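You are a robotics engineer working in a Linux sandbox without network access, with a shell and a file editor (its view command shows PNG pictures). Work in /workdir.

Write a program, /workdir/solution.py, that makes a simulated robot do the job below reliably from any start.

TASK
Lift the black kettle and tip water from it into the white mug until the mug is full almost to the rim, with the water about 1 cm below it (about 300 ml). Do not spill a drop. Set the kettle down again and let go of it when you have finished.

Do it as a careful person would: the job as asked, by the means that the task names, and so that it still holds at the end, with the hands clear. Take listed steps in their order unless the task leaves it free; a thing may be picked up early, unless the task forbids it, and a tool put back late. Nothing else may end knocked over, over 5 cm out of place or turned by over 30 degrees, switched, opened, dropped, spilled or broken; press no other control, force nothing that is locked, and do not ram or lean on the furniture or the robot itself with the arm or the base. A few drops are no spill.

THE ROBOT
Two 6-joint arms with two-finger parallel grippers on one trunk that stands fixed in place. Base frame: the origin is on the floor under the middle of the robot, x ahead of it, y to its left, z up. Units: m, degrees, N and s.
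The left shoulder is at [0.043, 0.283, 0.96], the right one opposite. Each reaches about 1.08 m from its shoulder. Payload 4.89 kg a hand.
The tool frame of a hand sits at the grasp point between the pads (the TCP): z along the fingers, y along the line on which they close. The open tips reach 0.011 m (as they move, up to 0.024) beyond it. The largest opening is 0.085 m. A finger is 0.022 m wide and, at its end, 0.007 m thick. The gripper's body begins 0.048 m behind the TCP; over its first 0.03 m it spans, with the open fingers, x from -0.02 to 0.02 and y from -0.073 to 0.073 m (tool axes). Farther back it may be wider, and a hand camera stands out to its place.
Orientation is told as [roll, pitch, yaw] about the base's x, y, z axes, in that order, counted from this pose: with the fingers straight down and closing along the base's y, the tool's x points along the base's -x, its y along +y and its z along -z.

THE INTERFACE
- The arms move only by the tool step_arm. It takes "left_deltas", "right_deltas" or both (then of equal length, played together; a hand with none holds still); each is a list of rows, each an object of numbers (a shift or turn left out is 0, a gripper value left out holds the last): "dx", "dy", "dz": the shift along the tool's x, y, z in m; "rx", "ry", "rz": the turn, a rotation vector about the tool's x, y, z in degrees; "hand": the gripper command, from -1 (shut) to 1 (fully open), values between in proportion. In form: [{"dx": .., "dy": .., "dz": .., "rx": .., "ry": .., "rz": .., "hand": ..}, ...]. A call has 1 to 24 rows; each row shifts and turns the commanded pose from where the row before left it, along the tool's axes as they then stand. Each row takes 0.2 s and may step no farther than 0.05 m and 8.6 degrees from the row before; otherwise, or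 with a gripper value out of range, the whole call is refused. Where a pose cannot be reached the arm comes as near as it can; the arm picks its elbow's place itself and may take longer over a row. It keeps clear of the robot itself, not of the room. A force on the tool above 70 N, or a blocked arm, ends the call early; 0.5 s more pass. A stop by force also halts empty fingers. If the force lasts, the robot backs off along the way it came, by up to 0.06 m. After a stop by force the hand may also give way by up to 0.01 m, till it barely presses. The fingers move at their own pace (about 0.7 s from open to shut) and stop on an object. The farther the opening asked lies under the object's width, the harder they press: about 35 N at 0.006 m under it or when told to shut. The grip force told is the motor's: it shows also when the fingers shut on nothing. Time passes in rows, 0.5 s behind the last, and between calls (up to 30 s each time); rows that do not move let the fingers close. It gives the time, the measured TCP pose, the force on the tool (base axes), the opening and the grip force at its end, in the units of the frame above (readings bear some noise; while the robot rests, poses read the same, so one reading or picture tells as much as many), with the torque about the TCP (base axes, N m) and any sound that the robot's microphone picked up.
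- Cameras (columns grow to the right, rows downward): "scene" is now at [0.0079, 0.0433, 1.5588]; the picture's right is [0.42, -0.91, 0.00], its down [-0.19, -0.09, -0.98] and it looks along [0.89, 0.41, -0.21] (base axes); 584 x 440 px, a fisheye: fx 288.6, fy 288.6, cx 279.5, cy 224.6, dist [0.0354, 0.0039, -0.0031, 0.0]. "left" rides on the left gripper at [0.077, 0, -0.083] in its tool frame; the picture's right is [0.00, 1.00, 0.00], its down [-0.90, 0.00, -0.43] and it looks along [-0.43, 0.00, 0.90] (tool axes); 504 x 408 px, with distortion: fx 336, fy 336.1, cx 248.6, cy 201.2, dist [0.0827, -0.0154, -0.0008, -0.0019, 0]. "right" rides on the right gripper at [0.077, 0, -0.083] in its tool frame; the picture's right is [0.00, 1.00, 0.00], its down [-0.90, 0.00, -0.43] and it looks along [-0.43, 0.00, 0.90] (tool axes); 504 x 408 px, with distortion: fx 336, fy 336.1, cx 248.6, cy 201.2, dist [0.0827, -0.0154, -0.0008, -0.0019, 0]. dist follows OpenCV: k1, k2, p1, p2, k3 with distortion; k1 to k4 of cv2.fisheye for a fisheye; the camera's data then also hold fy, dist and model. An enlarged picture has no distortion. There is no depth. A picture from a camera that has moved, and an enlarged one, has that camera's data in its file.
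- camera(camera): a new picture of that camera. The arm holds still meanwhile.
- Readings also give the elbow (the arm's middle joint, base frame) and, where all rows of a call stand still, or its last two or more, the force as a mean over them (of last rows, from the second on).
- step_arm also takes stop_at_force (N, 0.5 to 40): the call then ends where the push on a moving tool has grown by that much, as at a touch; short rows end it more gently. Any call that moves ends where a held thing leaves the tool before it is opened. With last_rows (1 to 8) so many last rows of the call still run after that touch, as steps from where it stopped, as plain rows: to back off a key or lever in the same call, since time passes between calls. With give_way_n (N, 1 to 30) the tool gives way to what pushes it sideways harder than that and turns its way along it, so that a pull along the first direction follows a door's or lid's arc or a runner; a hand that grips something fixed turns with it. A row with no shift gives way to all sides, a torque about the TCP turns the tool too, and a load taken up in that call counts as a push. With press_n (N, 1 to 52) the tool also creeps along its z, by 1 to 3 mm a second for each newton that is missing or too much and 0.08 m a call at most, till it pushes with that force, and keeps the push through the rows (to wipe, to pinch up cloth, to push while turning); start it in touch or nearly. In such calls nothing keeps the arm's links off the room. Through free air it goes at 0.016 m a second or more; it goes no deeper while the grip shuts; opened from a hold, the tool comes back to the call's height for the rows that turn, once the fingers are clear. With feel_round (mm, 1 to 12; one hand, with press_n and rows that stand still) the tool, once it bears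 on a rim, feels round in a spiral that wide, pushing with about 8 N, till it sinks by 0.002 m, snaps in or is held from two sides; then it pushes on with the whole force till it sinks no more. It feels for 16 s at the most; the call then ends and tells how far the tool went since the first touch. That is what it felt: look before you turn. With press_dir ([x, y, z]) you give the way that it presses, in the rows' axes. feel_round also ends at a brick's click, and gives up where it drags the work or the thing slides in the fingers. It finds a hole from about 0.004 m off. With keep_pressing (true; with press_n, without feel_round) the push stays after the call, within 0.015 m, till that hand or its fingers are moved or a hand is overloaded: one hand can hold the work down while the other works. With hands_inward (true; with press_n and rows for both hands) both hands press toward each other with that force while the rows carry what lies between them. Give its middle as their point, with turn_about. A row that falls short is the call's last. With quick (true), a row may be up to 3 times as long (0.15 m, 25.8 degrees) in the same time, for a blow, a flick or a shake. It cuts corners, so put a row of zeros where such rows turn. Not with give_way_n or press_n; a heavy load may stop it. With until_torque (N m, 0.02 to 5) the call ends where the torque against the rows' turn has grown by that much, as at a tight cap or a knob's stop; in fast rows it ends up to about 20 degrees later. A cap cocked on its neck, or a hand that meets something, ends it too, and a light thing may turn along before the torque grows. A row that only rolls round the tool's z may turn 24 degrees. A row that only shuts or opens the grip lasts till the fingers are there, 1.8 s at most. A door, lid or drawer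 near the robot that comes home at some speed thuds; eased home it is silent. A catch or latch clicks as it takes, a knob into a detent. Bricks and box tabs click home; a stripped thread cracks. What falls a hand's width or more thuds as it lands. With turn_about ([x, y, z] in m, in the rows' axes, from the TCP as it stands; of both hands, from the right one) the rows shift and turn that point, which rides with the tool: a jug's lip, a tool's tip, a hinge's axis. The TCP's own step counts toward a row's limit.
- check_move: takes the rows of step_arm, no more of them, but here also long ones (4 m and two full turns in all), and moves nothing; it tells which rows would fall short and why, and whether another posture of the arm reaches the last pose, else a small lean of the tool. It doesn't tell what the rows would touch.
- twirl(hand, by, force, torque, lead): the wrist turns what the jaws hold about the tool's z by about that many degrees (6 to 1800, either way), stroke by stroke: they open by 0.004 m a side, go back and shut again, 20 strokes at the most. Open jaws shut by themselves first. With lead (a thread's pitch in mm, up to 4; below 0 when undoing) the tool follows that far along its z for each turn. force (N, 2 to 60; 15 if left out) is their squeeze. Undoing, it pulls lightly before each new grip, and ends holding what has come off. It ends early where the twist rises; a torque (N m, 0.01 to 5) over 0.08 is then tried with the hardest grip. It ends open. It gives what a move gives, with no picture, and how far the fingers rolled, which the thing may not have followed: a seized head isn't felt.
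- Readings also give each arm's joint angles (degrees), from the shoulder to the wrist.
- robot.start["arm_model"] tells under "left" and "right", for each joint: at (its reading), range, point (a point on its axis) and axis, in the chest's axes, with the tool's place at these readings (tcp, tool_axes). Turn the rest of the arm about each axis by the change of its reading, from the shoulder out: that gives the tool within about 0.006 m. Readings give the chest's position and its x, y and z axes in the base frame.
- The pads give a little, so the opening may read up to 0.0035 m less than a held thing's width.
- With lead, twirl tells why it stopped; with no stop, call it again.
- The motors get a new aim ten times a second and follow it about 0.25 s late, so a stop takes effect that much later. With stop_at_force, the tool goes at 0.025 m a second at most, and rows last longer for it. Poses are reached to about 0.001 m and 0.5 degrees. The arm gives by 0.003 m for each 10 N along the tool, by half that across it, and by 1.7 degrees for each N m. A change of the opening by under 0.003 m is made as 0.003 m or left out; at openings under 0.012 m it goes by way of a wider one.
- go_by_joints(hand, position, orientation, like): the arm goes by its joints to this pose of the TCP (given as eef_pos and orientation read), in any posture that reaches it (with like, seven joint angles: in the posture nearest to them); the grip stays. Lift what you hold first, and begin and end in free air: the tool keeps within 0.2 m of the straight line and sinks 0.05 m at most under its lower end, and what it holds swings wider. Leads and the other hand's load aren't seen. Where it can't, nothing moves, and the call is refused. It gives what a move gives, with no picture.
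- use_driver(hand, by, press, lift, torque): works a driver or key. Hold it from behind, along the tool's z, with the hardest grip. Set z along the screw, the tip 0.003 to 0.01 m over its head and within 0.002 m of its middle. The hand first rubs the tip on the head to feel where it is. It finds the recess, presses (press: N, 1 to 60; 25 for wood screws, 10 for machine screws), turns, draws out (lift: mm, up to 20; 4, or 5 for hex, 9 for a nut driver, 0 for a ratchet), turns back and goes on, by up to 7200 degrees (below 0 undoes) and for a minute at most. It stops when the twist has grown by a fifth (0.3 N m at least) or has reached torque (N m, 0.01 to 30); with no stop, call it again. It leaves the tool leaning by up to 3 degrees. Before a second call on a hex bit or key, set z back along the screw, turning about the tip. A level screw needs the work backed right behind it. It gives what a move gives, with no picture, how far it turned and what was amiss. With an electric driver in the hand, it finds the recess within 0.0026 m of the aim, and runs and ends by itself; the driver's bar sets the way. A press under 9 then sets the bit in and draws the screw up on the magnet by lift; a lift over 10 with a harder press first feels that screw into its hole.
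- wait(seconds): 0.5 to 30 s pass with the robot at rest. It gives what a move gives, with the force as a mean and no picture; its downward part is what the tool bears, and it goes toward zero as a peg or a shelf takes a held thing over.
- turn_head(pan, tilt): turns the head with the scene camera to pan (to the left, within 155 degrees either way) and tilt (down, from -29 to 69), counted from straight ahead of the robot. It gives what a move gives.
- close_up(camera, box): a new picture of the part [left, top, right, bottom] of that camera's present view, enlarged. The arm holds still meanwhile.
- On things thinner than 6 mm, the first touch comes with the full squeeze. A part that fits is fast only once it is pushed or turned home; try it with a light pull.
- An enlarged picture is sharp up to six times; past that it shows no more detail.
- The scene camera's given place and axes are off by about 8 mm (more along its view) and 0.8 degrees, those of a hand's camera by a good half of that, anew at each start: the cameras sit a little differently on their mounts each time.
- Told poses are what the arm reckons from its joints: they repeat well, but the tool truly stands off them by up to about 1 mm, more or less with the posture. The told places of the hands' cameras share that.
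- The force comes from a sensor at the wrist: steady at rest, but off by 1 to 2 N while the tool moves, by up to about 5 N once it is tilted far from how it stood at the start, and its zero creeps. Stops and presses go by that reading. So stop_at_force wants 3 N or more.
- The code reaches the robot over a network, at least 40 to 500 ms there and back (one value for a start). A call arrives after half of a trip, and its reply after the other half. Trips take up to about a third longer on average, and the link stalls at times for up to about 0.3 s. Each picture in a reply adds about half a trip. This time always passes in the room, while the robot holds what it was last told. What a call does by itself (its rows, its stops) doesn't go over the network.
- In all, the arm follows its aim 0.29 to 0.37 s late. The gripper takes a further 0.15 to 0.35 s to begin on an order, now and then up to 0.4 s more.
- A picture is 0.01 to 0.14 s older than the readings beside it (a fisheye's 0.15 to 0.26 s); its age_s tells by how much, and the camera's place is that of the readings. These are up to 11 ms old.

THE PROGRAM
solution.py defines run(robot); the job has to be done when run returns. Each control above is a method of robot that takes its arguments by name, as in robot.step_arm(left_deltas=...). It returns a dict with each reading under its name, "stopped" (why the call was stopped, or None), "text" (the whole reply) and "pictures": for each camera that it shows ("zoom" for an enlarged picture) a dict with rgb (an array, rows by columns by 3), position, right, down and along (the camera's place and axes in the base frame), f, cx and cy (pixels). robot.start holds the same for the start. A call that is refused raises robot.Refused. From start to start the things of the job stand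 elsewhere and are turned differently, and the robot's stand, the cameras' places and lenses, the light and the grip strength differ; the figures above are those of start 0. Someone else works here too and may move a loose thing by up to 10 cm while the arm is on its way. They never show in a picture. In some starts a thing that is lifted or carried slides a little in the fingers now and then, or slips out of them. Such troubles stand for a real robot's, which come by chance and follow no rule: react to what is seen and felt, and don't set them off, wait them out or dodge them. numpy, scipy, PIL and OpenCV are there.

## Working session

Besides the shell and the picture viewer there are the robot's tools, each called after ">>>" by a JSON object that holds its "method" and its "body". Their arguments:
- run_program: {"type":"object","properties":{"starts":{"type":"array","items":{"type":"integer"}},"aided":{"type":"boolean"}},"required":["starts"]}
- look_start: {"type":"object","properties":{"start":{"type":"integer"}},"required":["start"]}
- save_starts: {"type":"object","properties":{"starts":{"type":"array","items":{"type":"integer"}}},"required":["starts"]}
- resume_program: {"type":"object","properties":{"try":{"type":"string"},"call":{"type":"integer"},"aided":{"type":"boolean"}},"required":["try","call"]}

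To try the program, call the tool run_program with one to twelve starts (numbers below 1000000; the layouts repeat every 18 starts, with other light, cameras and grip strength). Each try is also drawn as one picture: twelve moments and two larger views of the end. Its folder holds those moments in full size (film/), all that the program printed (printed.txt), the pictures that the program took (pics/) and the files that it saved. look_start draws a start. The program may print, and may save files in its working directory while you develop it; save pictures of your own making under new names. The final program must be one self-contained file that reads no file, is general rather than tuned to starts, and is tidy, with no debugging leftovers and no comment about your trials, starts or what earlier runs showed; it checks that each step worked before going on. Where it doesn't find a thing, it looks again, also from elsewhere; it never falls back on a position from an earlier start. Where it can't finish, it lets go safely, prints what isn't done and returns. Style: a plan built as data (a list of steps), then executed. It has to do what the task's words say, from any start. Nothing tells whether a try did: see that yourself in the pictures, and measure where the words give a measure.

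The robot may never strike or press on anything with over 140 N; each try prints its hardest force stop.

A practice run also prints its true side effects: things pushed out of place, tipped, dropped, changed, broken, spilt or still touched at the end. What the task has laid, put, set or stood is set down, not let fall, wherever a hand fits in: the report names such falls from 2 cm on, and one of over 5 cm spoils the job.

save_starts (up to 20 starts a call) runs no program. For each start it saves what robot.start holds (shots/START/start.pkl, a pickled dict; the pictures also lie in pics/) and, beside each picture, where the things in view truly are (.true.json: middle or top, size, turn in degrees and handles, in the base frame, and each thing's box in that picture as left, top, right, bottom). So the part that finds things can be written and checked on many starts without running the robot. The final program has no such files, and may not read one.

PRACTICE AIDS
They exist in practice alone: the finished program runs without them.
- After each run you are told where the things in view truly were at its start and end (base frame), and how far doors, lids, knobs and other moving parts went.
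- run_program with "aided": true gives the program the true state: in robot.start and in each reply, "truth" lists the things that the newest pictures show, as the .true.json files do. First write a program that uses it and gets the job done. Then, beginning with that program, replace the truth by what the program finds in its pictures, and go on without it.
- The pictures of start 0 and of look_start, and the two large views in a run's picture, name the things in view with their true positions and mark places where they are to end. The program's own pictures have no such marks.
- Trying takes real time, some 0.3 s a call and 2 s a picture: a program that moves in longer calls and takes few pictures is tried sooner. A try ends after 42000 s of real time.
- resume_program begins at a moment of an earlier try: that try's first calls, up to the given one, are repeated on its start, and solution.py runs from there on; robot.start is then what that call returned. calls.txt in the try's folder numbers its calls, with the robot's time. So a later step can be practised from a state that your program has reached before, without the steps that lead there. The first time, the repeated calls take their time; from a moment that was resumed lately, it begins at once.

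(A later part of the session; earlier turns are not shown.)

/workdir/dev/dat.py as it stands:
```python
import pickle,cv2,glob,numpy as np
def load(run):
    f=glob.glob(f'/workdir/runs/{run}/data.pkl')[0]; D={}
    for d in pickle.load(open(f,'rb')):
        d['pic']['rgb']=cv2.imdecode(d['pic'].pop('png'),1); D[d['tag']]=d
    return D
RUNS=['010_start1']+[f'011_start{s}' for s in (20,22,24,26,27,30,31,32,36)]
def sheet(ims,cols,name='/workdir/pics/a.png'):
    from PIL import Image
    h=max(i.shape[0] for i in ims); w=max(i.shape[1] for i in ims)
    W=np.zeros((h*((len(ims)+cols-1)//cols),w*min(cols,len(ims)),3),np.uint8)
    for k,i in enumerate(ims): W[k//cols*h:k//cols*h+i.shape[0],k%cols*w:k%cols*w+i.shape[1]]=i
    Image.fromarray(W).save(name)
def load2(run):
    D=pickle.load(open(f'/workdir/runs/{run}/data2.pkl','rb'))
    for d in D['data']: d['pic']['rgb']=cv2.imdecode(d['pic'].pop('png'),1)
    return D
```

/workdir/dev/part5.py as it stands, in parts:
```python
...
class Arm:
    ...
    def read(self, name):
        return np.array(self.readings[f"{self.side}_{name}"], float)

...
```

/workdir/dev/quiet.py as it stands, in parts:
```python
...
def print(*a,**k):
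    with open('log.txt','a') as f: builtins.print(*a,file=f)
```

>>> {"method": "run_program", "body": {"starts": [100,101,102,103,104,105,106,107,108,109,110,111], "aided": true}}

```text
start 100: the program ran to its end; ended at 123 s after 77 calls; force stops 0; side effects: none; picture: runs/014_start100/film.png
truly, at the start (base frame, m): kettle middle [1.03, 0.027, 0.994], turned -90.0 degrees; mug middle [0.735, 0.071, 0.927], turned 121.0 degrees; microwave power dial middle [0.62, 0.347, 1.074], turned to 180.0 degrees (shut 0.0, open 180.0); microwave timer dial middle [0.62, 0.347, 0.977], turned to -0.0 degrees (shut 0.0, open 300.0); microwave door middle [0.648, 0.576, 1.021], turned to 0.0 degrees (shut 0.0, open 100.0)
truly, at the end (base frame, m): kettle middle [1.031, 0.028, 0.994], turned -83.0 degrees; mug middle [0.735, 0.071, 0.927], turned 121.0 degrees; microwave power dial middle [0.62, 0.347, 1.074], turned to 180.0 degrees (shut 0.0, open 180.0); microwave timer dial middle [0.62, 0.347, 0.977], turned to -0.0 degrees (shut 0.0, open 300.0); microwave door middle [0.648, 0.576, 1.021], turned to 0.0 degrees (shut 0.0, open 100.0)
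truly, parts that move: microwave power dial turns from 0 (shut) to 180 (open) degrees: 180 at the start, 180 to 180 on the way, 180 at the end; microwave timer dial turns from 0 (shut) to 300 (open) degrees: -0 at the start, -0 to -0 on the way, -0 at the end; microwave door turns from 0 (shut) to 100 (open) degrees: 0 at the start, 0 to 0 on the way, 0 at the end; kettle lid turns from 0 (shut) to 82 (open) degrees: -0 at the start, -0 to -0 on the way, -0 at the end; kettle switch turns from 0 (shut) to 14 (open) degrees: 0 at the start, 0 to 0 on the way, 0 at the end; microwave turntable turns from 0 (shut) to 90 (open) degrees: 0 at the start, 0 to 0 on the way, 0 at the end
Done: the water stands 0 mm under the rim.

start 101: the program ran to its end; ended at 128 s after 77 calls; force stops 0; side effects: none; picture: runs/014_start101/film.png
truly, at the start (base frame, m): kettle middle [0.98, 0.027, 0.994], turned -90.0 degrees; mug middle [0.791, -0.007, 0.927], turned 60.0 degrees; microwave power dial middle [0.57, 0.347, 1.074], turned to 180.0 degrees (shut 0.0, open 180.0); microwave timer dial middle [0.57, 0.347, 0.977], turned to -0.0 degrees (shut 0.0, open 300.0)
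truly, at the end (base frame, m): kettle middle [0.981, 0.027, 0.994], turned -84.0 degrees; mug middle [0.791, -0.007, 0.927], turned 60.0 degrees; microwave power dial middle [0.57, 0.347, 1.074], turned to 180.0 degrees (shut 0.0, open 180.0); microwave timer dial middle [0.57, 0.347, 0.977], turned to -0.0 degrees (shut 0.0, open 300.0); microwave door middle [0.598, 0.576, 1.021], turned to 0.0 degrees (shut 0.0, open 100.0)
truly, parts that move: microwave power dial turns from 0 (shut) to 180 (open) degrees: 180 at the start, 180 to 180 on the way, 180 at the end; microwave timer dial turns from 0 (shut) to 300 (open) degrees: -0 at the start, -0 to -0 on the way, -0 at the end; microwave door turns from 0 (shut) to 100 (open) degrees: 0 at the start, 0 to 0 on the way, 0 at the end; kettle lid turns from 0 (shut) to 82 (open) degrees: -0 at the start, -0 to -0 on the way, -0 at the end; kettle switch turns from 0 (shut) to 14 (open) degrees: 0 at the start, 0 to 0 on the way, 0 at the end
Done: the water stands 0 mm under the rim.

start 102: the program ran to its end; ended at 134 s after 81 calls; force stops 0; side effects: kettle tipped; spilled 488 ml or g; something was spilt; picture: runs/014_start102/film.png
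truly, at the start (base frame, m): kettle middle [1.03, 0.077, 0.994], turned -90.0 degrees; mug middle [0.688, 0.048, 0.927], turned -153.0 degrees; microwave power dial middle [0.62, 0.397, 1.074], turned to 180.0 degrees (shut 0.0, open 180.0); microwave timer dial middle [0.62, 0.397, 0.977], turned to -0.0 degrees (shut 0.0, open 300.0)
truly, at the end (base frame, m): kettle middle [0.587, -0.133, 0.084], turned -30.0 degrees; mug middle [0.688, 0.048, 0.927], turned -153.0 degrees; microwave power dial middle [0.62, 0.397, 1.074], turned to 180.0 degrees (shut 0.0, open 180.0); microwave timer dial middle [0.62, 0.397, 0.977], turned to -0.0 degrees (shut 0.0, open 300.0)
truly, parts that move: microwave power dial turns from 0 (shut) to 180 (open) degrees: 180 at the start, 180 to 180 on the way, 180 at the end; microwave timer dial turns from 0 (shut) to 300 (open) degrees: -0 at the start, -0 to -0 on the way, -0 at the end; kettle switch turns from 0 (shut) to 14 (open) degrees: 0 at the start, 0 to 0 on the way, -0 at the end; kettle lid turns from 0 (shut) to 82 (open) degrees: -0 at the start, -0 to -0 on the way, -0 at the end; microwave turntable turns from 0 (shut) to 90 (open) degrees: 0 at the start, 0 to 0 on the way, 0 at the end; microwave door turns from 0 (shut) to 100 (open) degrees: 0 at the start, 0 to 0 on the way, 0 at the end
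Could not set the kettle on its base: the kettle did not arrive: it fell short
Could not set the kettle on its base: the kettle did not arrive: it fell short
Could not set the kettle on its base: the kettle did not arrive: it fell short
Could not take the hands clear: the right arm did not arrive: stopped in row 5 (right hand): the held thing left the tool; the commanded pose is now the measured one
Not done: set the kettle on its base

start 103: the program ran to its end; ended at 126 s after 77 calls; force stops 0; side effects: none; picture: runs/014_start103/film.png
truly, at the start (base frame, m): kettle middle [1.03, -0.023, 0.994], turned -90.0 degrees; mug middle [0.819, -0.048, 0.927], turned -156.0 degrees; microwave power dial middle [0.62, 0.296, 1.074], turned to 180.0 degrees (shut 0.0, open 180.0); microwave timer dial middle [0.62, 0.296, 0.977], turned to -0.0 degrees (shut 0.0, open 300.0)
truly, at the end (base frame, m): kettle middle [1.031, -0.021, 0.994], turned -82.0 degrees; mug middle [0.819, -0.048, 0.927], turned -156.0 degrees; microwave power dial middle [0.62, 0.296, 1.074], turned to 180.0 degrees (shut 0.0, open 180.0); microwave door middle [0.648, 0.526, 1.021], turned to 0.0 degrees (shut 0.0, open 100.0); microwave timer dial middle [0.62, 0.296, 0.977], turned to -0.0 degrees (shut 0.0, open 300.0)
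truly, parts that move: microwave power dial turns from 0 (shut) to 180 (open) degrees: 180 at the start, 180 to 180 on the way, 180 at the end; microwave timer dial turns from 0 (shut) to 300 (open) degrees: -0 at the start, -0 to -0 on the way, -0 at the end; microwave door turns from 0 (shut) to 100 (open) degrees: 0 at the start, 0 to 0 on the way, 0 at the end; kettle lid turns from 0 (shut) to 82 (open) degrees: -0 at the start, -0 to -0 on the way, -0 at the end; kettle switch turns from 0 (shut) to 14 (open) degrees: 0 at the start, 0 to 0 on the way, 0 at the end; worktop joint sample loose half slides from 0 (shut) to 6 (open) mm: -0 at the start, -0 to -0 on the way, -0 at the end
Done: the water stands 0 mm under the rim.

start 104: the program ran to its end; ended at 127 s after 82 calls; force stops 0; side effects: none; picture: runs/014_start104/film.png
truly, at the start (base frame, m): kettle middle [0.98, 0.077, 0.994], turned -90.0 degrees; mug middle [0.725, -0.074, 0.927], turned 157.0 degrees; microwave power dial middle [0.57, 0.397, 1.074], turned to 180.0 degrees (shut 0.0, open 180.0); microwave timer dial middle [0.57, 0.397, 0.977], turned to -0.0 degrees (shut 0.0, open 300.0)
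truly, at the end (base frame, m): kettle middle [0.983, 0.078, 0.994], turned -83.0 degrees; mug middle [0.725, -0.074, 0.927], turned 157.0 degrees; microwave power dial middle [0.57, 0.397, 1.074], turned to 180.0 degrees (shut 0.0, open 180.0); microwave timer dial middle [0.57, 0.397, 0.977], turned to -0.0 degrees (shut 0.0, open 300.0); microwave door middle [0.598, 0.626, 1.021], turned to 0.0 degrees (shut 0.0, open 100.0)
truly, parts that move: microwave power dial turns from 0 (shut) to 180 (open) degrees: 180 at the start, 180 to 180 on the way, 180 at the end; microwave timer dial turns from 0 (shut) to 300 (open) degrees: -0 at the start, -0 to -0 on the way, -0 at the end; microwave door turns from 0 (shut) to 100 (open) degrees: 0 at the start, 0 to 0 on the way, 0 at the end; kettle switch turns from 0 (shut) to 14 (open) degrees: 0 at the start, 0 to 0 on the way, 0 at the end; kettle lid turns from 0 (shut) to 82 (open) degrees: -0 at the start, -0 to -0 on the way, -0 at the end; lunch box lid turns from 0 (shut) to 105 (open) degrees: -0 at the start, -0 to -0 on the way, -0 at the end
Done: the water stands 0 mm under the rim.

start 105: the program ran to its end; ended at 119 s after 77 calls; force stops 0; side effects: none; picture: runs/014_start105/film.png
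truly, at the start (base frame, m): kettle middle [0.98, -0.023, 0.994], turned -90.0 degrees; mug middle [0.685, 0.003, 0.927], turned -24.0 degrees; microwave power dial middle [0.57, 0.296, 1.074], turned to 180.0 degrees (shut 0.0, open 180.0); microwave timer dial middle [0.57, 0.296, 0.977], turned to -0.0 degrees (shut 0.0, open 300.0); microwave door middle [0.598, 0.526, 1.021], turned to 0.0 degrees (shut 0.0, open 100.0)
truly, at the end (base frame, m): kettle middle [0.982, -0.023, 0.994], turned -83.0 degrees; mug middle [0.685, 0.003, 0.927], turned -24.0 degrees; microwave power dial middle [0.57, 0.296, 1.074], turned to 180.0 degrees (shut 0.0, open 180.0); microwave door middle [0.598, 0.526, 1.021], turned to 0.0 degrees (shut 0.0, open 100.0); microwave timer dial middle [0.57, 0.296, 0.977], turned to -0.0 degrees (shut 0.0, open 300.0)
truly, parts that move: microwave power dial turns from 0 (shut) to 180 (open) degrees: 180 at the start, 180 to 180 on the way, 180 at the end; microwave timer dial turns from 0 (shut) to 300 (open) degrees: -0 at the start, -0 to -0 on the way, -0 at the end; microwave door turns from 0 (shut) to 100 (open) degrees: 0 at the start, 0 to 0 on the way, 0 at the end; kettle lid turns from 0 (shut) to 82 (open) degrees: -0 at the start, -0 to -0 on the way, -0 at the end; kettle switch turns from 0 (shut) to 14 (open) degrees: 0 at the start, 0 to 0 on the way, 0 at the end; microwave turntable turns from 0 (shut) to 90 (open) degrees: 0 at the start, 0 to 0 on the way, 0 at the end
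Done: the water stands 0 mm under the rim.

start 106: the program ran to its end; ended at 125 s after 77 calls; force stops 0; side effects: none; picture: runs/014_start106/film.png
truly, at the start (base frame, m): kettle middle [0.98, 0.027, 0.994], turned -90.0 degrees; mug middle [0.693, 0.024, 0.927], turned 169.0 degrees; microwave power dial middle [0.57, 0.347, 1.074], turned to 180.0 degrees (shut 0.0, open 180.0); microwave timer dial middle [0.57, 0.347, 0.977], turned to -0.0 degrees (shut 0.0, open 300.0)
truly, at the end (base frame, m): kettle middle [0.981, 0.028, 0.994], turned -82.0 degrees; mug middle [0.693, 0.024, 0.927], turned 169.0 degrees; microwave power dial middle [0.57, 0.347, 1.074], turned to 180.0 degrees (shut 0.0, open 180.0); microwave timer dial middle [0.57, 0.347, 0.977], turned to -0.0 degrees (shut 0.0, open 300.0); microwave door middle [0.598, 0.576, 1.021], turned to 0.0 degrees (shut 0.0, open 100.0)
truly, parts that move: microwave power dial turns from 0 (shut) to 180 (open) degrees: 180 at the start, 180 to 180 on the way, 180 at the end; microwave timer dial turns from 0 (shut) to 300 (open) degrees: -0 at the start, -0 to -0 on the way, -0 at the end; microwave door turns from 0 (shut) to 100 (open) degrees: 0 at the start, 0 to 0 on the way, 0 at the end; kettle lid turns from 0 (shut) to 82 (open) degrees: -0 at the start, -0 to -0 on the way, -0 at the end; kettle switch turns from 0 (shut) to 14 (open) degrees: 0 at the start, 0 to 0 on the way, 0 at the end; microwave turntable turns from 0 (shut) to 90 (open) degrees: 0 at the start, 0 to 0 on the way, 0 at the end
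Done: the water stands 0 mm under the rim.

start 107: the program ran to its end; ended at 121 s after 77 calls; force stops 0; side effects: none; picture: runs/014_start107/film.png
truly, at the start (base frame, m): kettle middle [0.98, -0.023, 0.994], turned -90.0 degrees; mug middle [0.765, 0.074, 0.927], turned 108.0 degrees; microwave power dial middle [0.57, 0.296, 1.074], turned to 180.0 degrees (shut 0.0, open 180.0); microwave timer dial middle [0.57, 0.296, 0.977], turned to -0.0 degrees (shut 0.0, open 300.0)
truly, at the end (base frame, m): kettle middle [0.981, -0.021, 0.994], turned -82.0 degrees; mug middle [0.765, 0.074, 0.927], turned 108.0 degrees; microwave power dial middle [0.57, 0.296, 1.074], turned to 180.0 degrees (shut 0.0, open 180.0); microwave door middle [0.598, 0.526, 1.021], turned to 0.0 degrees (shut 0.0, open 100.0); microwave timer dial middle [0.57, 0.296, 0.977], turned to -0.0 degrees (shut 0.0, open 300.0)
truly, parts that move: microwave power dial turns from 0 (shut) to 180 (open) degrees: 180 at the start, 180 to 180 on the way, 180 at the end; microwave timer dial turns from 0 (shut) to 300 (open) degrees: -0 at the start, -0 to -0 on the way, -0 at the end; microwave door turns from 0 (shut) to 100 (open) degrees: 0 at the start, 0 to 0 on the way, 0 at the end; kettle lid turns from 0 (shut) to 82 (open) degrees: -0 at the start, -0 to -0 on the way, -0 at the end; kettle switch turns from 0 (shut) to 14 (open) degrees: 0 at the start, 0 to 0 on the way, 0 at the end; microwave turntable turns from 0 (shut) to 90 (open) degrees: 0 at the start, 0 to 0 on the way, 0 at the end; worktop joint sample loose half slides from 0 (shut) to 6 (open) mm: -0 at the start, -0 to -0 on the way, -0 at the end
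Done: the water stands 0 mm under the rim.

start 108: the program ran to its end; ended at 115 s after 77 calls; force stops 0; side effects: none; picture: runs/014_start108/film.png
truly, at the start (base frame, m): kettle middle [0.98, 0.077, 0.994], turned -90.0 degrees; mug middle [0.831, 0.112, 0.927], turned 82.0 degrees; microwave power dial middle [0.57, 0.397, 1.074], turned to 180.0 degrees (shut 0.0, open 180.0); microwave timer dial middle [0.57, 0.397, 0.977], turned to -0.0 degrees (shut 0.0, open 300.0)
truly, at the end (base frame, m): kettle middle [0.979, 0.079, 0.994], turned -85.0 degrees; mug middle [0.831, 0.112, 0.927], turned 82.0 degrees; microwave power dial middle [0.57, 0.397, 1.074], turned to 180.0 degrees (shut 0.0, open 180.0); microwave timer dial middle [0.57, 0.397, 0.977], turned to -0.0 degrees (shut 0.0, open 300.0); microwave door middle [0.598, 0.626, 1.021], turned to 0.0 degrees (shut 0.0, open 100.0)
truly, parts that move: microwave power dial turns from 0 (shut) to 180 (open) degrees: 180 at the start, 180 to 180 on the way, 180 at the end; microwave timer dial turns from 0 (shut) to 300 (open) degrees: -0 at the start, -0 to -0 on the way, -0 at the end; microwave door turns from 0 (shut) to 100 (open) degrees: 0 at the start, 0 to 0 on the way, 0 at the end; kettle lid turns from 0 (shut) to 82 (open) degrees: -0 at the start, -0 to -0 on the way, -0 at the end; kettle switch turns from 0 (shut) to 14 (open) degrees: 0 at the start, 0 to 0 on the way, 0 at the end; microwave turntable turns from 0 (shut) to 90 (open) degrees: 0 at the start, 0 to 0 on the way, 0 at the end; worktop joint sample loose half slides from 0 (shut) to 6 (open) mm: -0 at the start, -0 to -0 on the way, -0 at the end
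Done: the water stands 0 mm under the rim.

start 109: the program ran to its end; ended at 160 s after 81 calls; force stops 0; side effects: none; picture: runs/014_start109/film.png
truly, at the start (base frame, m): kettle middle [1.03, 0.077, 0.994], turned -90.0 degrees; mug middle [0.792, 0.141, 0.927], turned 17.0 degrees; microwave power dial middle [0.62, 0.397, 1.074], turned to 180.0 degrees (shut 0.0, open 180.0); microwave timer dial middle [0.62, 0.397, 0.977], turned to -0.0 degrees (shut 0.0, open 300.0)
truly, at the end (base frame, m): kettle middle [1.031, 0.078, 0.994], turned -84.0 degrees; mug middle [0.792, 0.141, 0.927], turned 17.0 degrees; microwave power dial middle [0.62, 0.397, 1.074], turned to 180.0 degrees (shut 0.0, open 180.0); microwave timer dial middle [0.62, 0.397, 0.977], turned to -0.0 degrees (shut 0.0, open 300.0)
truly, parts that move: microwave power dial turns from 0 (shut) to 180 (open) degrees: 180 at the start, 180 to 180 on the way, 180 at the end; microwave timer dial turns from 0 (shut) to 300 (open) degrees: -0 at the start, -0 to -0 on the way, -0 at the end; kettle lid turns from 0 (shut) to 82 (open) degrees: -0 at the start, -0 to -0 on the way, -0 at the end; microwave door turns from 0 (shut) to 100 (open) degrees: 0 at the start, 0 to 0 on the way, 0 at the end; kettle switch turns from 0 (shut) to 14 (open) degrees: 0 at the start, 0 to 0 on the way, 0 at the end; microwave turntable turns from 0 (shut) to 90 (open) degrees: 0 at the start, 0 to 0 on the way, 0 at the end
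Done: the water stands 0 mm under the rim.

start 110: the program ran to its end; ended at 134 s after 77 calls; force stops 0; side effects: none; picture: runs/014_start110/film.png
truly, at the start (base frame, m): kettle middle [1.03, 0.027, 0.994], turned -90.0 degrees; mug middle [0.775, 0.016, 0.927], turned -55.0 degrees; microwave power dial middle [0.62, 0.347, 1.074], turned to 180.0 degrees (shut 0.0, open 180.0); microwave timer dial middle [0.62, 0.347, 0.977], turned to -0.0 degrees (shut 0.0, open 300.0)
truly, at the end (base frame, m): kettle middle [1.03, 0.026, 0.994], turned -85.0 degrees; mug middle [0.775, 0.016, 0.927], turned -55.0 degrees; microwave power dial middle [0.62, 0.347, 1.074], turned to 180.0 degrees (shut 0.0, open 180.0); microwave timer dial middle [0.62, 0.347, 0.977], turned to -0.0 degrees (shut 0.0, open 300.0); microwave door middle [0.648, 0.576, 1.021], turned to 0.0 degrees (shut 0.0, open 100.0)
truly, parts that move: microwave power dial turns from 0 (shut) to 180 (open) degrees: 180 at the start, 180 to 180 on the way, 180 at the end; microwave timer dial turns from 0 (shut) to 300 (open) degrees: -0 at the start, -0 to -0 on the way, -0 at the end; microwave door turns from 0 (shut) to 100 (open) degrees: 0 at the start, 0 to 0 on the way, 0 at the end; kettle lid turns from 0 (shut) to 82 (open) degrees: -0 at the start, -0 to -0 on the way, -0 at the end; kettle switch turns from 0 (shut) to 14 (open) degrees: 0 at the start, 0 to 0 on the way, 0 at the end; microwave turntable turns from 0 (shut) to 90 (open) degrees: 0 at the start, 0 to 0 on the way, 0 at the end; worktop joint sample loose half slides from 0 (shut) to 6 (open) mm: -0 at the start, -0 to -0 on the way, -0 at the end
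Done: the water stands 0 mm under the rim.

start 111: the program ran to its end; ended at 133 s after 82 calls; force stops 0; side effects: none; picture: runs/014_start111/film.png
truly, at the start (base frame, m): kettle middle [0.98, 0.027, 0.994], turned -90.0 degrees; mug middle [0.695, -0.036, 0.927], turned -12.0 degrees; microwave power dial middle [0.57, 0.347, 1.074], turned to 180.0 degrees (shut 0.0, open 180.0); microwave timer dial middle [0.57, 0.347, 0.977], turned to -0.0 degrees (shut 0.0, open 300.0)
truly, at the end (base frame, m): kettle middle [0.981, 0.029, 0.994], turned -87.0 degrees; mug middle [0.695, -0.036, 0.927], turned -12.0 degrees; microwave power dial middle [0.57, 0.347, 1.074], turned to 180.0 degrees (shut 0.0, open 180.0); microwave timer dial middle [0.57, 0.347, 0.977], turned to -0.0 degrees (shut 0.0, open 300.0); microwave door middle [0.598, 0.576, 1.021], turned to 0.0 degrees (shut 0.0, open 100.0)
truly, parts that move: microwave power dial turns from 0 (shut) to 180 (open) degrees: 180 at the start, 180 to 180 on the way, 180 at the end; microwave timer dial turns from 0 (shut) to 300 (open) degrees: -0 at the start, -0 to -0 on the way, -0 at the end; microwave door turns from 0 (shut) to 100 (open) degrees: 0 at the start, 0 to 0 on the way, 0 at the end; kettle switch turns from 0 (shut) to 14 (open) degrees: 0 at the start, 0 to 0 on the way, 0 at the end; kettle lid turns from 0 (shut) to 82 (open) degrees: -0 at the start, -0 to -0 on the way, -0 at the end; microwave turntable turns from 0 (shut) to 90 (open) degrees: 0 at the start, 0 to 0 on the way, 0 at the end
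Done: the water stands 0 mm under the rim.
```

```bash
cd /workdir; cut -c1-230 runs/014_start102/log.txt | sed -n '9,200p'; grep -h "weight" runs/014*/log.txt | tr '\n' ' '; echo; grep -h others runs/014*/log.txt | cut -c1-200
```

```text
   support [0.95, 0.96, 0.86, 0.86, 0.84, 0.87, 0.84, 0.86]
   mug [0.7051 0.0551] kettle foot [1.0306 0.1074 0.896 ] y89.9 t0.0 r0.0 lip [1.0308 0.1854 1.092 ] mount [ 0.0001  0.0038  0.0026 -0.2416  0.2191  0.2743]
STEP take 17.8
   inspect 0.1 (165, 30, 0.45) (array([1.0303, 0.1072]), 89.9)
   inspect 0.1 (165, 30, 0.45) (array([1.0306, 0.1072]), 89.8)
   support [0.84, 0.88, 0.86, 0.89]
STEP lift 37.8
   watch foot [1.0103 0.0927 0.9312] y96.7 t4.2 r5.5 lip [1.0184 0.1863 1.1201] | true foot [1.0103 0.0934 0.9308] y96.7 t4.0 r5.6 lip [1.0185 0.1865 1.1199] w 0.0287 31.0
   watch foot [0.9952 0.1013 1.0117] y99.4 t1.4 r4.0 lip [0.9952 0.1853 1.2052] | true foot [0.9955 0.1017 1.0115] y99.5 t1.4 r4.1 lip [0.9959 0.1856 1.2051] w 0.029 30.6
   support [0.92, 0.92]
   weight 14.72 guess 68.09
STEP choose 49.2
   others [[0.8, -0.217], [1.199, -0.364], [1.108, -0.588], [0.765, -0.35], [0.744, -0.161], [1.017, -0.497]] true [('mug', [0.688, 0.048]), ('mug', [0.81, -0.199])]
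   inspect 0.05 (130, 48, 0.39) (array([0.7038, 0.0563]), 0.0)
   support [0.89, 0.95]
   yaw 150 180 mug [0.7038 0.0563]
STEP bring 53.6
   watch foot [ 0.8671 -0.0451  1.0806] y149.3 t47.8 r2.5 lip [0.7017 0.063  1.1544] | true foot [ 0.8677 -0.0425  1.0809] y148.9 t47.7 r2.2 lip [0.7025 0.0657 1.155 ] w 0.0241 31.0
   watch mug [0.7042 0.0548 0.8822] [('mug', [0.688, 0.048]), ('mug', [0.81, -0.199])]
   support [0.88, 0.97]
STEP aim 68.1
   watch foot [ 0.889  -0.052   0.9785] y149.9 t53.8 r0.7 lip [0.7135 0.0525 1.0314] | true foot [ 0.8877 -0.0491  0.978 ] y150.1 t53.8 r0.3 lip [0.7111 0.0535 1.031 ] w 0.0241 30.8
   watch foot [ 0.8891 -0.0519  0.9783] y150.0 t53.7 r0.7 lip [0.7136 0.0524 1.0314] | true foot [ 0.8879 -0.0492  0.9781] y150.1 t53.8 r0.3 lip [0.7114 0.0537 1.0308] w 0.0241 31.2
   watch mug [0.704  0.0552 0.8823] [('mug', [0.688, 0.048]), ('mug', [0.81, -0.199]), ('mug', [0.77, -0.33])]
   support [0.87, 0.76, 0.89]
   mug [0.704  0.0552 0.8823] depth None
STEP pour 77.3
STEP take back 77.3
   watch foot [1.0021 0.098  1.0112] y96.5 t3.1 r3.7 lip [1.0046 0.1872 1.2024] | true foot [1.0024 0.0981 1.0108] y96.5 t3.0 r3.8 lip [1.0053 0.1872 1.202 ] w 0.0276 31.3
   support [0.89]
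STEP set down 95.7
   inspect 0.01 (165, 39, 0.5) (array([1.0292, 0.1079]), -0.0)
   watch foot [1.0199 0.1037 0.9548] y98.5 t1.3 r2.1 lip [1.0149 0.1861 1.1489] | true foot [1.0191 0.1044 0.9544] y98.8 t1.2 r2.3 lip [1.0143 0.1866 1.1486] w 0.0283 30.7
   follow right it fell short
   TROUBLE the kettle did not arrive: it fell short
   support [0.88, 0.92, 0.88]
STEP set down 104.7
   watch foot [1.0229 0.1046 0.9489] y97.6 t1.0 r1.7 lip [1.018  0.1859 1.1435] | true foot [1.0223 0.1057 0.9487] y98.0 t0.7 r1.8 lip [1.0173 0.1861 1.1437] w 0.0287 31.2
   follow right it fell short
   TROUBLE the kettle did not arrive: it fell short
   support [0.86]
STEP set down 108.4
   follow right it fell short
   TROUBLE the kettle did not arrive: it fell short
   support []
STEP let go 110.1
   follow right stopped in row 13 (right hand): the arm was blocked (forearm on something outside); the commanded pose is now 
   support []
STEP withdraw 122.9
   follow left stopped in row 3 (right hand): the held thing left the tool; the commanded pose is now the measured one
   camera move refused [0.36 0.42 1.3 ]
   follow right stopped in row 5 (right hand): the held thing left the tool; the commanded pose is now the measured one
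   TROUBLE the right arm did not arrive: stopped in row 5 (right hand): the held thing left the tool; the commanded pose is now the measured one
   support []
STEP withdraw 129.4
   support []
END 133.7
   weight 14.42 guess 69.08    weight 13.93 guess 70.70    weight 14.72 guess 68.09    weight 13.12 guess 73.37    weight 14.14 guess 70.01    weight 14.71 guess 68.13    weight 13.60 guess 71.79    weight 14.08 guess 70.21    weight 14.42 guess 69.08    weight 14.07 guess 70.24    weight 14.25 guess 69.64    weight 14.27 guess 69.58 
   others [[0.793, -0.273], [1.143, -0.434], [0.793, -0.483], [1.073, -0.609], [0.765, -0.406], [1.199, -0.49]] true [('mug', [0.735, 0.071]), ('mug', [0.81, -0.258])]
   others [[1.108, -0.364], [1.171, -0.28], [0.695, -0.308]] true [('mug', [0.791, -0.007]), ('mug', [0.706, -0.29])]
   others [[0.8, -0.217], [1.199, -0.364], [1.108, -0.588], [0.765, -0.35], [0.744, -0.161], [1.017, -0.497]] true [('mug', [0.688, 0.048]), ('mug', [0.81, -0.199])]
   others [[1.129, -0.49], [0.793, -0.238], [1.199, -0.371], [0.793, -0.448], [0.737, -0.308], [0.842, -0.567], [1.122, -0.385]] true [('mug', [0.819, -0.048]), ('mug', [0.81, -0.224])]
   others [[0.779, -0.259], [0.716, -0.329], [0.751, -0.399]] true [('mug', [0.725, -0.074]), ('mug', [0.792, -0.24])]
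   others [[0.744, -0.322], [1.059, -0.686], [1.003, -0.63], [0.716, -0.455], [1.094, -0.483], [1.192, -0.56]] true [('mug', [0.685, 0.003]), ('mug', [0.76, -0.309])]
   others [[1.059, -0.637], [0.66, -0.308], [0.996, -0.574], [1.115, -0.7], [1.164, -0.56], [1.094, -0.434], [1.199, -0.462], [0.625, -0.434]] true [('mug', [0.693, 0.024])]
   others [[1.199, -0.658], [0.751, -0.175], [1.136, -0.581], [0.695, -0.245], [0.744, -0.378], [1.066, -0.497]] true [('mug', [0.765, 0.074]), ('mug', [0.76, -0.157])]
   others [[0.744, -0.112], [0.716, -0.238], [1.08, -0.427], [0.996, -0.371]] true [('mug', [0.831, 0.112]), ('mug', [0.76, -0.099]), ('mug', [0.72, -0.229])]
   others [[1.129, -0.49], [0.842, -0.252], [0.814, -0.392], [0.849, -0.476]] true [('mug', [0.792, 0.141]), ('mug', [0.856, -0.24])]
   others [[0.8, -0.189], [0.737, -0.259], [1.031, -0.56], [0.772, -0.329], [1.157, -0.441], [1.192, -0.546], [1.101, -0.63]] true [('mug', [0.775, 0.016]), ('mug', [0.81, -0.176])]
   others [[1.059, -0.637], [0.744, -0.259], [0.996, -0.581], [1.199, -0.504], [0.681, -0.336], [1.122, -0.7], [1.101, -0.434], [0.688, -0.203]] true [('mug', [0.695, -0.036]), ('mug', [0.76, -0.243])
```

View /workdir/runs/014_start102/film.png

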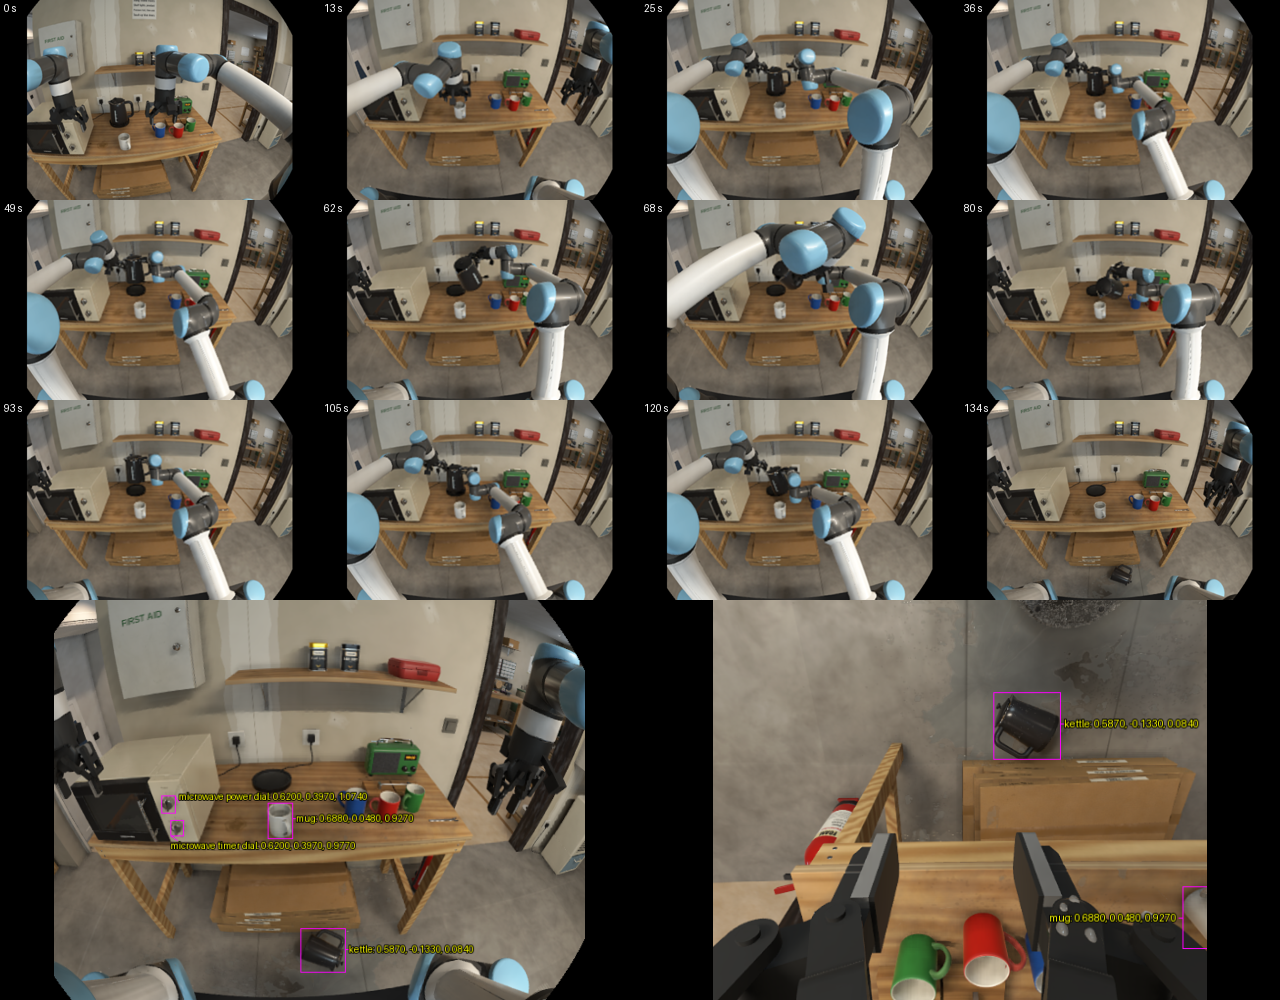

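```bash
cd /workdir/dev; cat vtest.py; tail -22 ../runs/014_start102/calls.txt | cut -c1-200; cat > /tmp/a.py <<'E'
exec(open('vtest.py').read())
D=load2('014_start102')
for d in D['data']:
    if d['step'] in('take','lift','take back','set down'):
        r=d['read']; print(d['step'],r['t'],r['right_joint angles'],r['right_elbow'],r['right_eef_pos'],r['right_orientation'],r['right_ft_force'])
E
python3 /tmp/a.py; ls ../runs/014_start102/film
```

```text
import pickle, time, sys
import lib
from dat import *
for f in range(7): exec(open(f'part{f}.py').read())
np.set_printoptions(precision=4,suppress=True,linewidth=160)
def tk(d):
    K=lib.true_kettle(d) if d.get('truth') else None; return None if K is None else pose(*K)
def tm(d): return pose(lib.true_mug(d)-0.095*UP)
def tool(d,h): return pose(d['read'][h+'_eef_pos'],lib.axes_of(d['read'][h+'_orientation']))
def pic(d): return Picture(d['pic'],d['mount']).without((OPEN_FINGERS,tool(d,'left')),(HOLDING_HAND,tool(d,'right')))
def draw(p,thing,T,gamma=0.7,im=None,col=(0,255,0)):
    if im is None: im=(255*(p.rgb/255)**gamma).astype(np.uint8); im[p.hidden>0,2]=160
    for shape in thing:
        pts,n=outline(p,shape,p.seen(T))
        for u in p.pixels(place(T,pts)): cv2.circle(im,(int(round(u[0]*16)),int(round(u[1]*16))),14,col,-1,cv2.LINE_AA,4)
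    return im
60 95.8 s close_up
61 97.2 s step_arm
62 97.3 s close_up
63 97.7 s close_up
64 99.1 s step_arm
65 101.4 s step_arm
66 102.7 s step_arm
67 102.8 s close_up
68 104.7 s step_arm
69 106.4 s step_arm
70 106.5 s close_up
71 108.4 s step_arm
72 110.1 s step_arm
73 111.8 s step_arm
74 115.7 s step_arm
75 117.0 s step_arm
76 120.3 s step_arm
77 122.9 s step_arm
78 124.7 s step_arm
79 127.5 s step_arm
80 129.4 s step_arm
81 133.7 s step_arm
00_0s.png
01_13s.png
02_25s.png
03_36s.png
04_49s.png
05_62s.png
06_68s.png
07_80s.png
08_93s.png
09_105s.png
10_120s.png
11_134s.pngTraceback (most recent call last):
  File "/tmp/a.py", line 1, in <module>
    exec(open('vtest.py').read())
    ~~~~^^^^^^^^^^^^^^^^^^^^^^^^^
  File "<string>", line 2, in <module>
ModuleNotFoundError: No module named 'lib'
```

```bash
cd /workdir/dev; cat > run.sh <<'E'
#!/bin/bash
cd /workdir/dev; PYTHONPATH=/workdir/dev python3 "$@"
E
chmod +x run.sh; ./run.sh /tmp/a.py
```

```text
Traceback (most recent call last):
  File "/tmp/a.py", line 1, in <module>
    exec(open('vtest.py').read())
    ~~~~^^^^^^^^^^^^^^^^^^^^^^^^^
  File "<string>", line 2, in <module>
  File "/workdir/dev/lib.py", line 1, in <module>
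    import numpy as np, cv2, pickle, time
ModuleNotFoundError: No module named 'cv2'
```

View /workdir/runs/014_start102/film/09_105s.png

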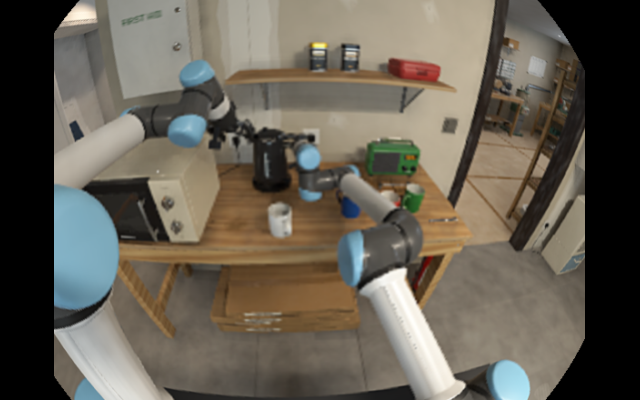

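```bash
cd /workdir/dev; cat > run.sh <<'E'
#!/bin/bash
cd /workdir/dev; PYTHONPATH=/workdir/dev:$PYTHONPATH python3 "$@"
E
./run.sh /tmp/a.py; cat > /tmp/b.py <<'E'
exec(open('vtest.py').read())
import glob
for s in range(100,112):
    D=load2(f'014_start{s}'); o=[]
    for st in ('lift','set down'):
        d=[d for d in D['data'] if d['step']==st][-1 if st!='lift' else 0]; r=d['read']; o.append((r['right_joint angles'],np.round(r['right_elbow'],2).tolist(),r['right_orientation']))
    print(s,*o[0]); print('   ',*o[1])
E
./run.sh /tmp/b.py
```

```text
take 26.5 [18.0, 43.0, 0.0, 63.2, 165.9, 96.9, 4.0] [0.334, -0.324, 1.2709] [0.9067, -0.0352, 1.1256] [-0.1, -59.9, 10.1] [0.0, -1.4, -5.1]
take 26.5 [18.0, 43.0, 0.0, 63.2, 165.9, 96.9, 4.0] [0.334, -0.324, 1.2709] [0.9067, -0.0352, 1.1256] [-0.1, -59.9, 10.1] [0.0, -1.4, -5.1]
take 29.1 [17.2, 57.1, 0.0, 43.9, 160.7, 96.3, 3.6] [0.3993, -0.3079, 1.191] [0.9835, -0.0221, 1.0805] [-0.2, -59.8, 10.1] [0.9, -2.3, -4.3]
take 29.1 [17.2, 57.1, 0.0, 43.9, 160.7, 96.3, 3.6] [0.3993, -0.3079, 1.191] [0.9835, -0.0221, 1.0805] [-0.2, -59.8, 10.1] [0.9, -2.3, -4.3]
lift 45.5 [16.9, 70.0, 0.0, 17.3, 147.1, 96.9, 2.1] [0.4399, -0.297, 1.106] [1.0332, -0.0142, 1.09] [-3.2, -60.0, 12.7] [-0.1, -1.1, -18.3]
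lift 49.2 [17.0, 65.5, 0.0, 18.9, 149.8, 96.0, 4.9] [0.428, -0.2999, 1.1358] [1.0206, -0.0124, 1.1652] [4.7, -65.4, 5.2] [-0.1, -1.5, -18.4]
take back 95.7 [17.8, 65.2, 0.0, 21.9, 156.0, 99.6, 6.6] [0.4249, -0.296, 1.138] [1.0185, -0.0148, 1.1636] [7.5, -68.9, -0.6] [0.0, -2.0, -18.5]
set down 97.2 [17.8, 65.3, 0.0, 21.9, 155.9, 99.6, 6.6] [0.4249, -0.296, 1.138] [1.0188, -0.0148, 1.1635] [7.4, -68.9, -0.5] [0.2, -2.1, -18.9]
set down 97.2 [17.8, 65.3, 0.0, 21.9, 155.9, 99.6, 6.6] [0.4249, -0.296, 1.138] [1.0188, -0.0148, 1.1635] [7.4, -68.9, -0.5] [0.2, -2.1, -18.9]
set down 102.7 [17.3, 71.6, 0.0, 20.8, 165.3, 98.6, 9.0] [0.443, -0.2928, 1.094] [1.0367, -0.0134, 1.1028] [20.0, -71.9, -12.7] [1.5, -1.7, -18.8]
set down 106.4 [17.9, 73.3, 0.0, 19.5, 167.3, 101.1, 10.8] [0.4449, -0.2892, 1.0822] [1.0371, -0.0136, 1.0959] [26.5, -73.0, -21.1] [0.7, -1.9, -20.1]
100 [16.1, 66.0, 0.0, 25.3, 150.6, 104.3, 7.0] [0.43, -0.31, 1.13] [-2.4, -60.3, 2.2]
    [16.8, 68.0, 0.0, 31.5, 164.0, 106.6, 13.5] [0.43, -0.3, 1.12] [12.3, -65.0, -15.1]
101 [17.0, 55.7, 0.0, 45.0, 159.8, 105.1, 7.6] [0.39, -0.31, 1.2] [-2.3, -60.1, 2.2]
    [17.7, 58.8, 0.0, 49.8, 172.8, 107.9, 12.7] [0.4, -0.3, 1.18] [9.2, -65.2, -12.1]
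102 [16.9, 70.0, 0.0, 17.3, 147.1, 96.9, 2.1] [0.44, -0.3, 1.11] [-3.2, -60.0, 12.7]
    [17.9, 73.3, 0.0, 19.5, 167.3, 101.1, 10.8] [0.44, -0.29, 1.08] [26.5, -73.0, -21.1]
103 [12.8, 60.8, 0.0, 35.5, 155.9, 101.9, 5.6] [0.42, -0.33, 1.17] [-2.2, -60.3, 1.6]
    [13.8, 64.1, 0.0, 39.6, 168.3, 105.4, 20.8] [0.43, -0.32, 1.15] [27.3, -62.2, -33.5]
104 [20.5, 60.7, 0.0, 35.6, 154.8, 108.6, 9.3] [0.4, -0.28, 1.17] [-3.1, -60.2, 2.5]
    [21.8, 63.0, 0.0, 37.9, 159.3, 113.1, 12.0] [0.41, -0.27, 1.15] [-2.9, -61.1, -1.5]
105 [13.7, 51.9, 0.0, 52.3, 163.3, 102.4, 5.4] [0.38, -0.33, 1.22] [-3.4, -59.8, 3.2]
    [14.4, 55.8, 0.0, 56.5, 178.1, 105.1, 12.9] [0.4, -0.33, 1.2] [13.9, -65.8, -17.4]
106 [17.0, 55.9, 0.0, 44.9, 159.6, 105.1, 7.9] [0.39, -0.31, 1.2] [-1.7, -60.0, 1.5]
    [18.1, 59.3, 0.0, 48.5, 170.9, 108.8, 23.8] [0.4, -0.3, 1.18] [27.9, -61.0, -34.0]
107 [13.4, 52.4, 0.0, 51.5, 163.1, 102.1, 5.7] [0.39, -0.34, 1.22] [-2.4, -60.0, 2.2]
    [14.1, 55.6, 0.0, 56.6, 176.9, 103.5, 16.8] [0.4, -0.33, 1.2] [21.8, -63.4, -24.9]
108 [20.6, 60.8, 0.0, 35.5, 154.9, 108.8, 9.2] [0.41, -0.28, 1.17] [-3.4, -60.4, 2.8]
    [21.9, 62.8, 0.0, 40.7, 165.5, 112.8, 9.6] [0.41, -0.27, 1.15] [-4.1, -64.3, 1.1]
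109 [16.7, 70.3, 0.0, 16.4, 146.6, 96.0, 3.3] [0.44, -0.3, 1.1] [-0.3, -60.0, 10.2]
    [18.4, 78.8, 0.0, 19.8, 178.2, 103.2, 17.7] [0.45, -0.28, 1.04] [55.8, -71.7, -52.2]
110 [16.2, 67.2, 0.0, 23.1, 149.2, 105.0, 6.4] [0.43, -0.3, 1.12] [-4.3, -60.0, 3.9]
    [17.4, 67.8, 0.0, 30.6, 160.9, 109.7, 7.3] [0.43, -0.3, 1.12] [-5.5, -64.0, 1.6]
111 [17.1, 55.5, 0.0, 45.7, 160.0, 105.6, 7.6] [0.39, -0.31, 1.2] [-2.8, -60.0, 2.2]
    [19.3, 58.9, 0.0, 46.7, 164.8, 113.6, 12.0] [0.4, -0.29, 1.18] [-2.6, -62.0, -4.7]
```

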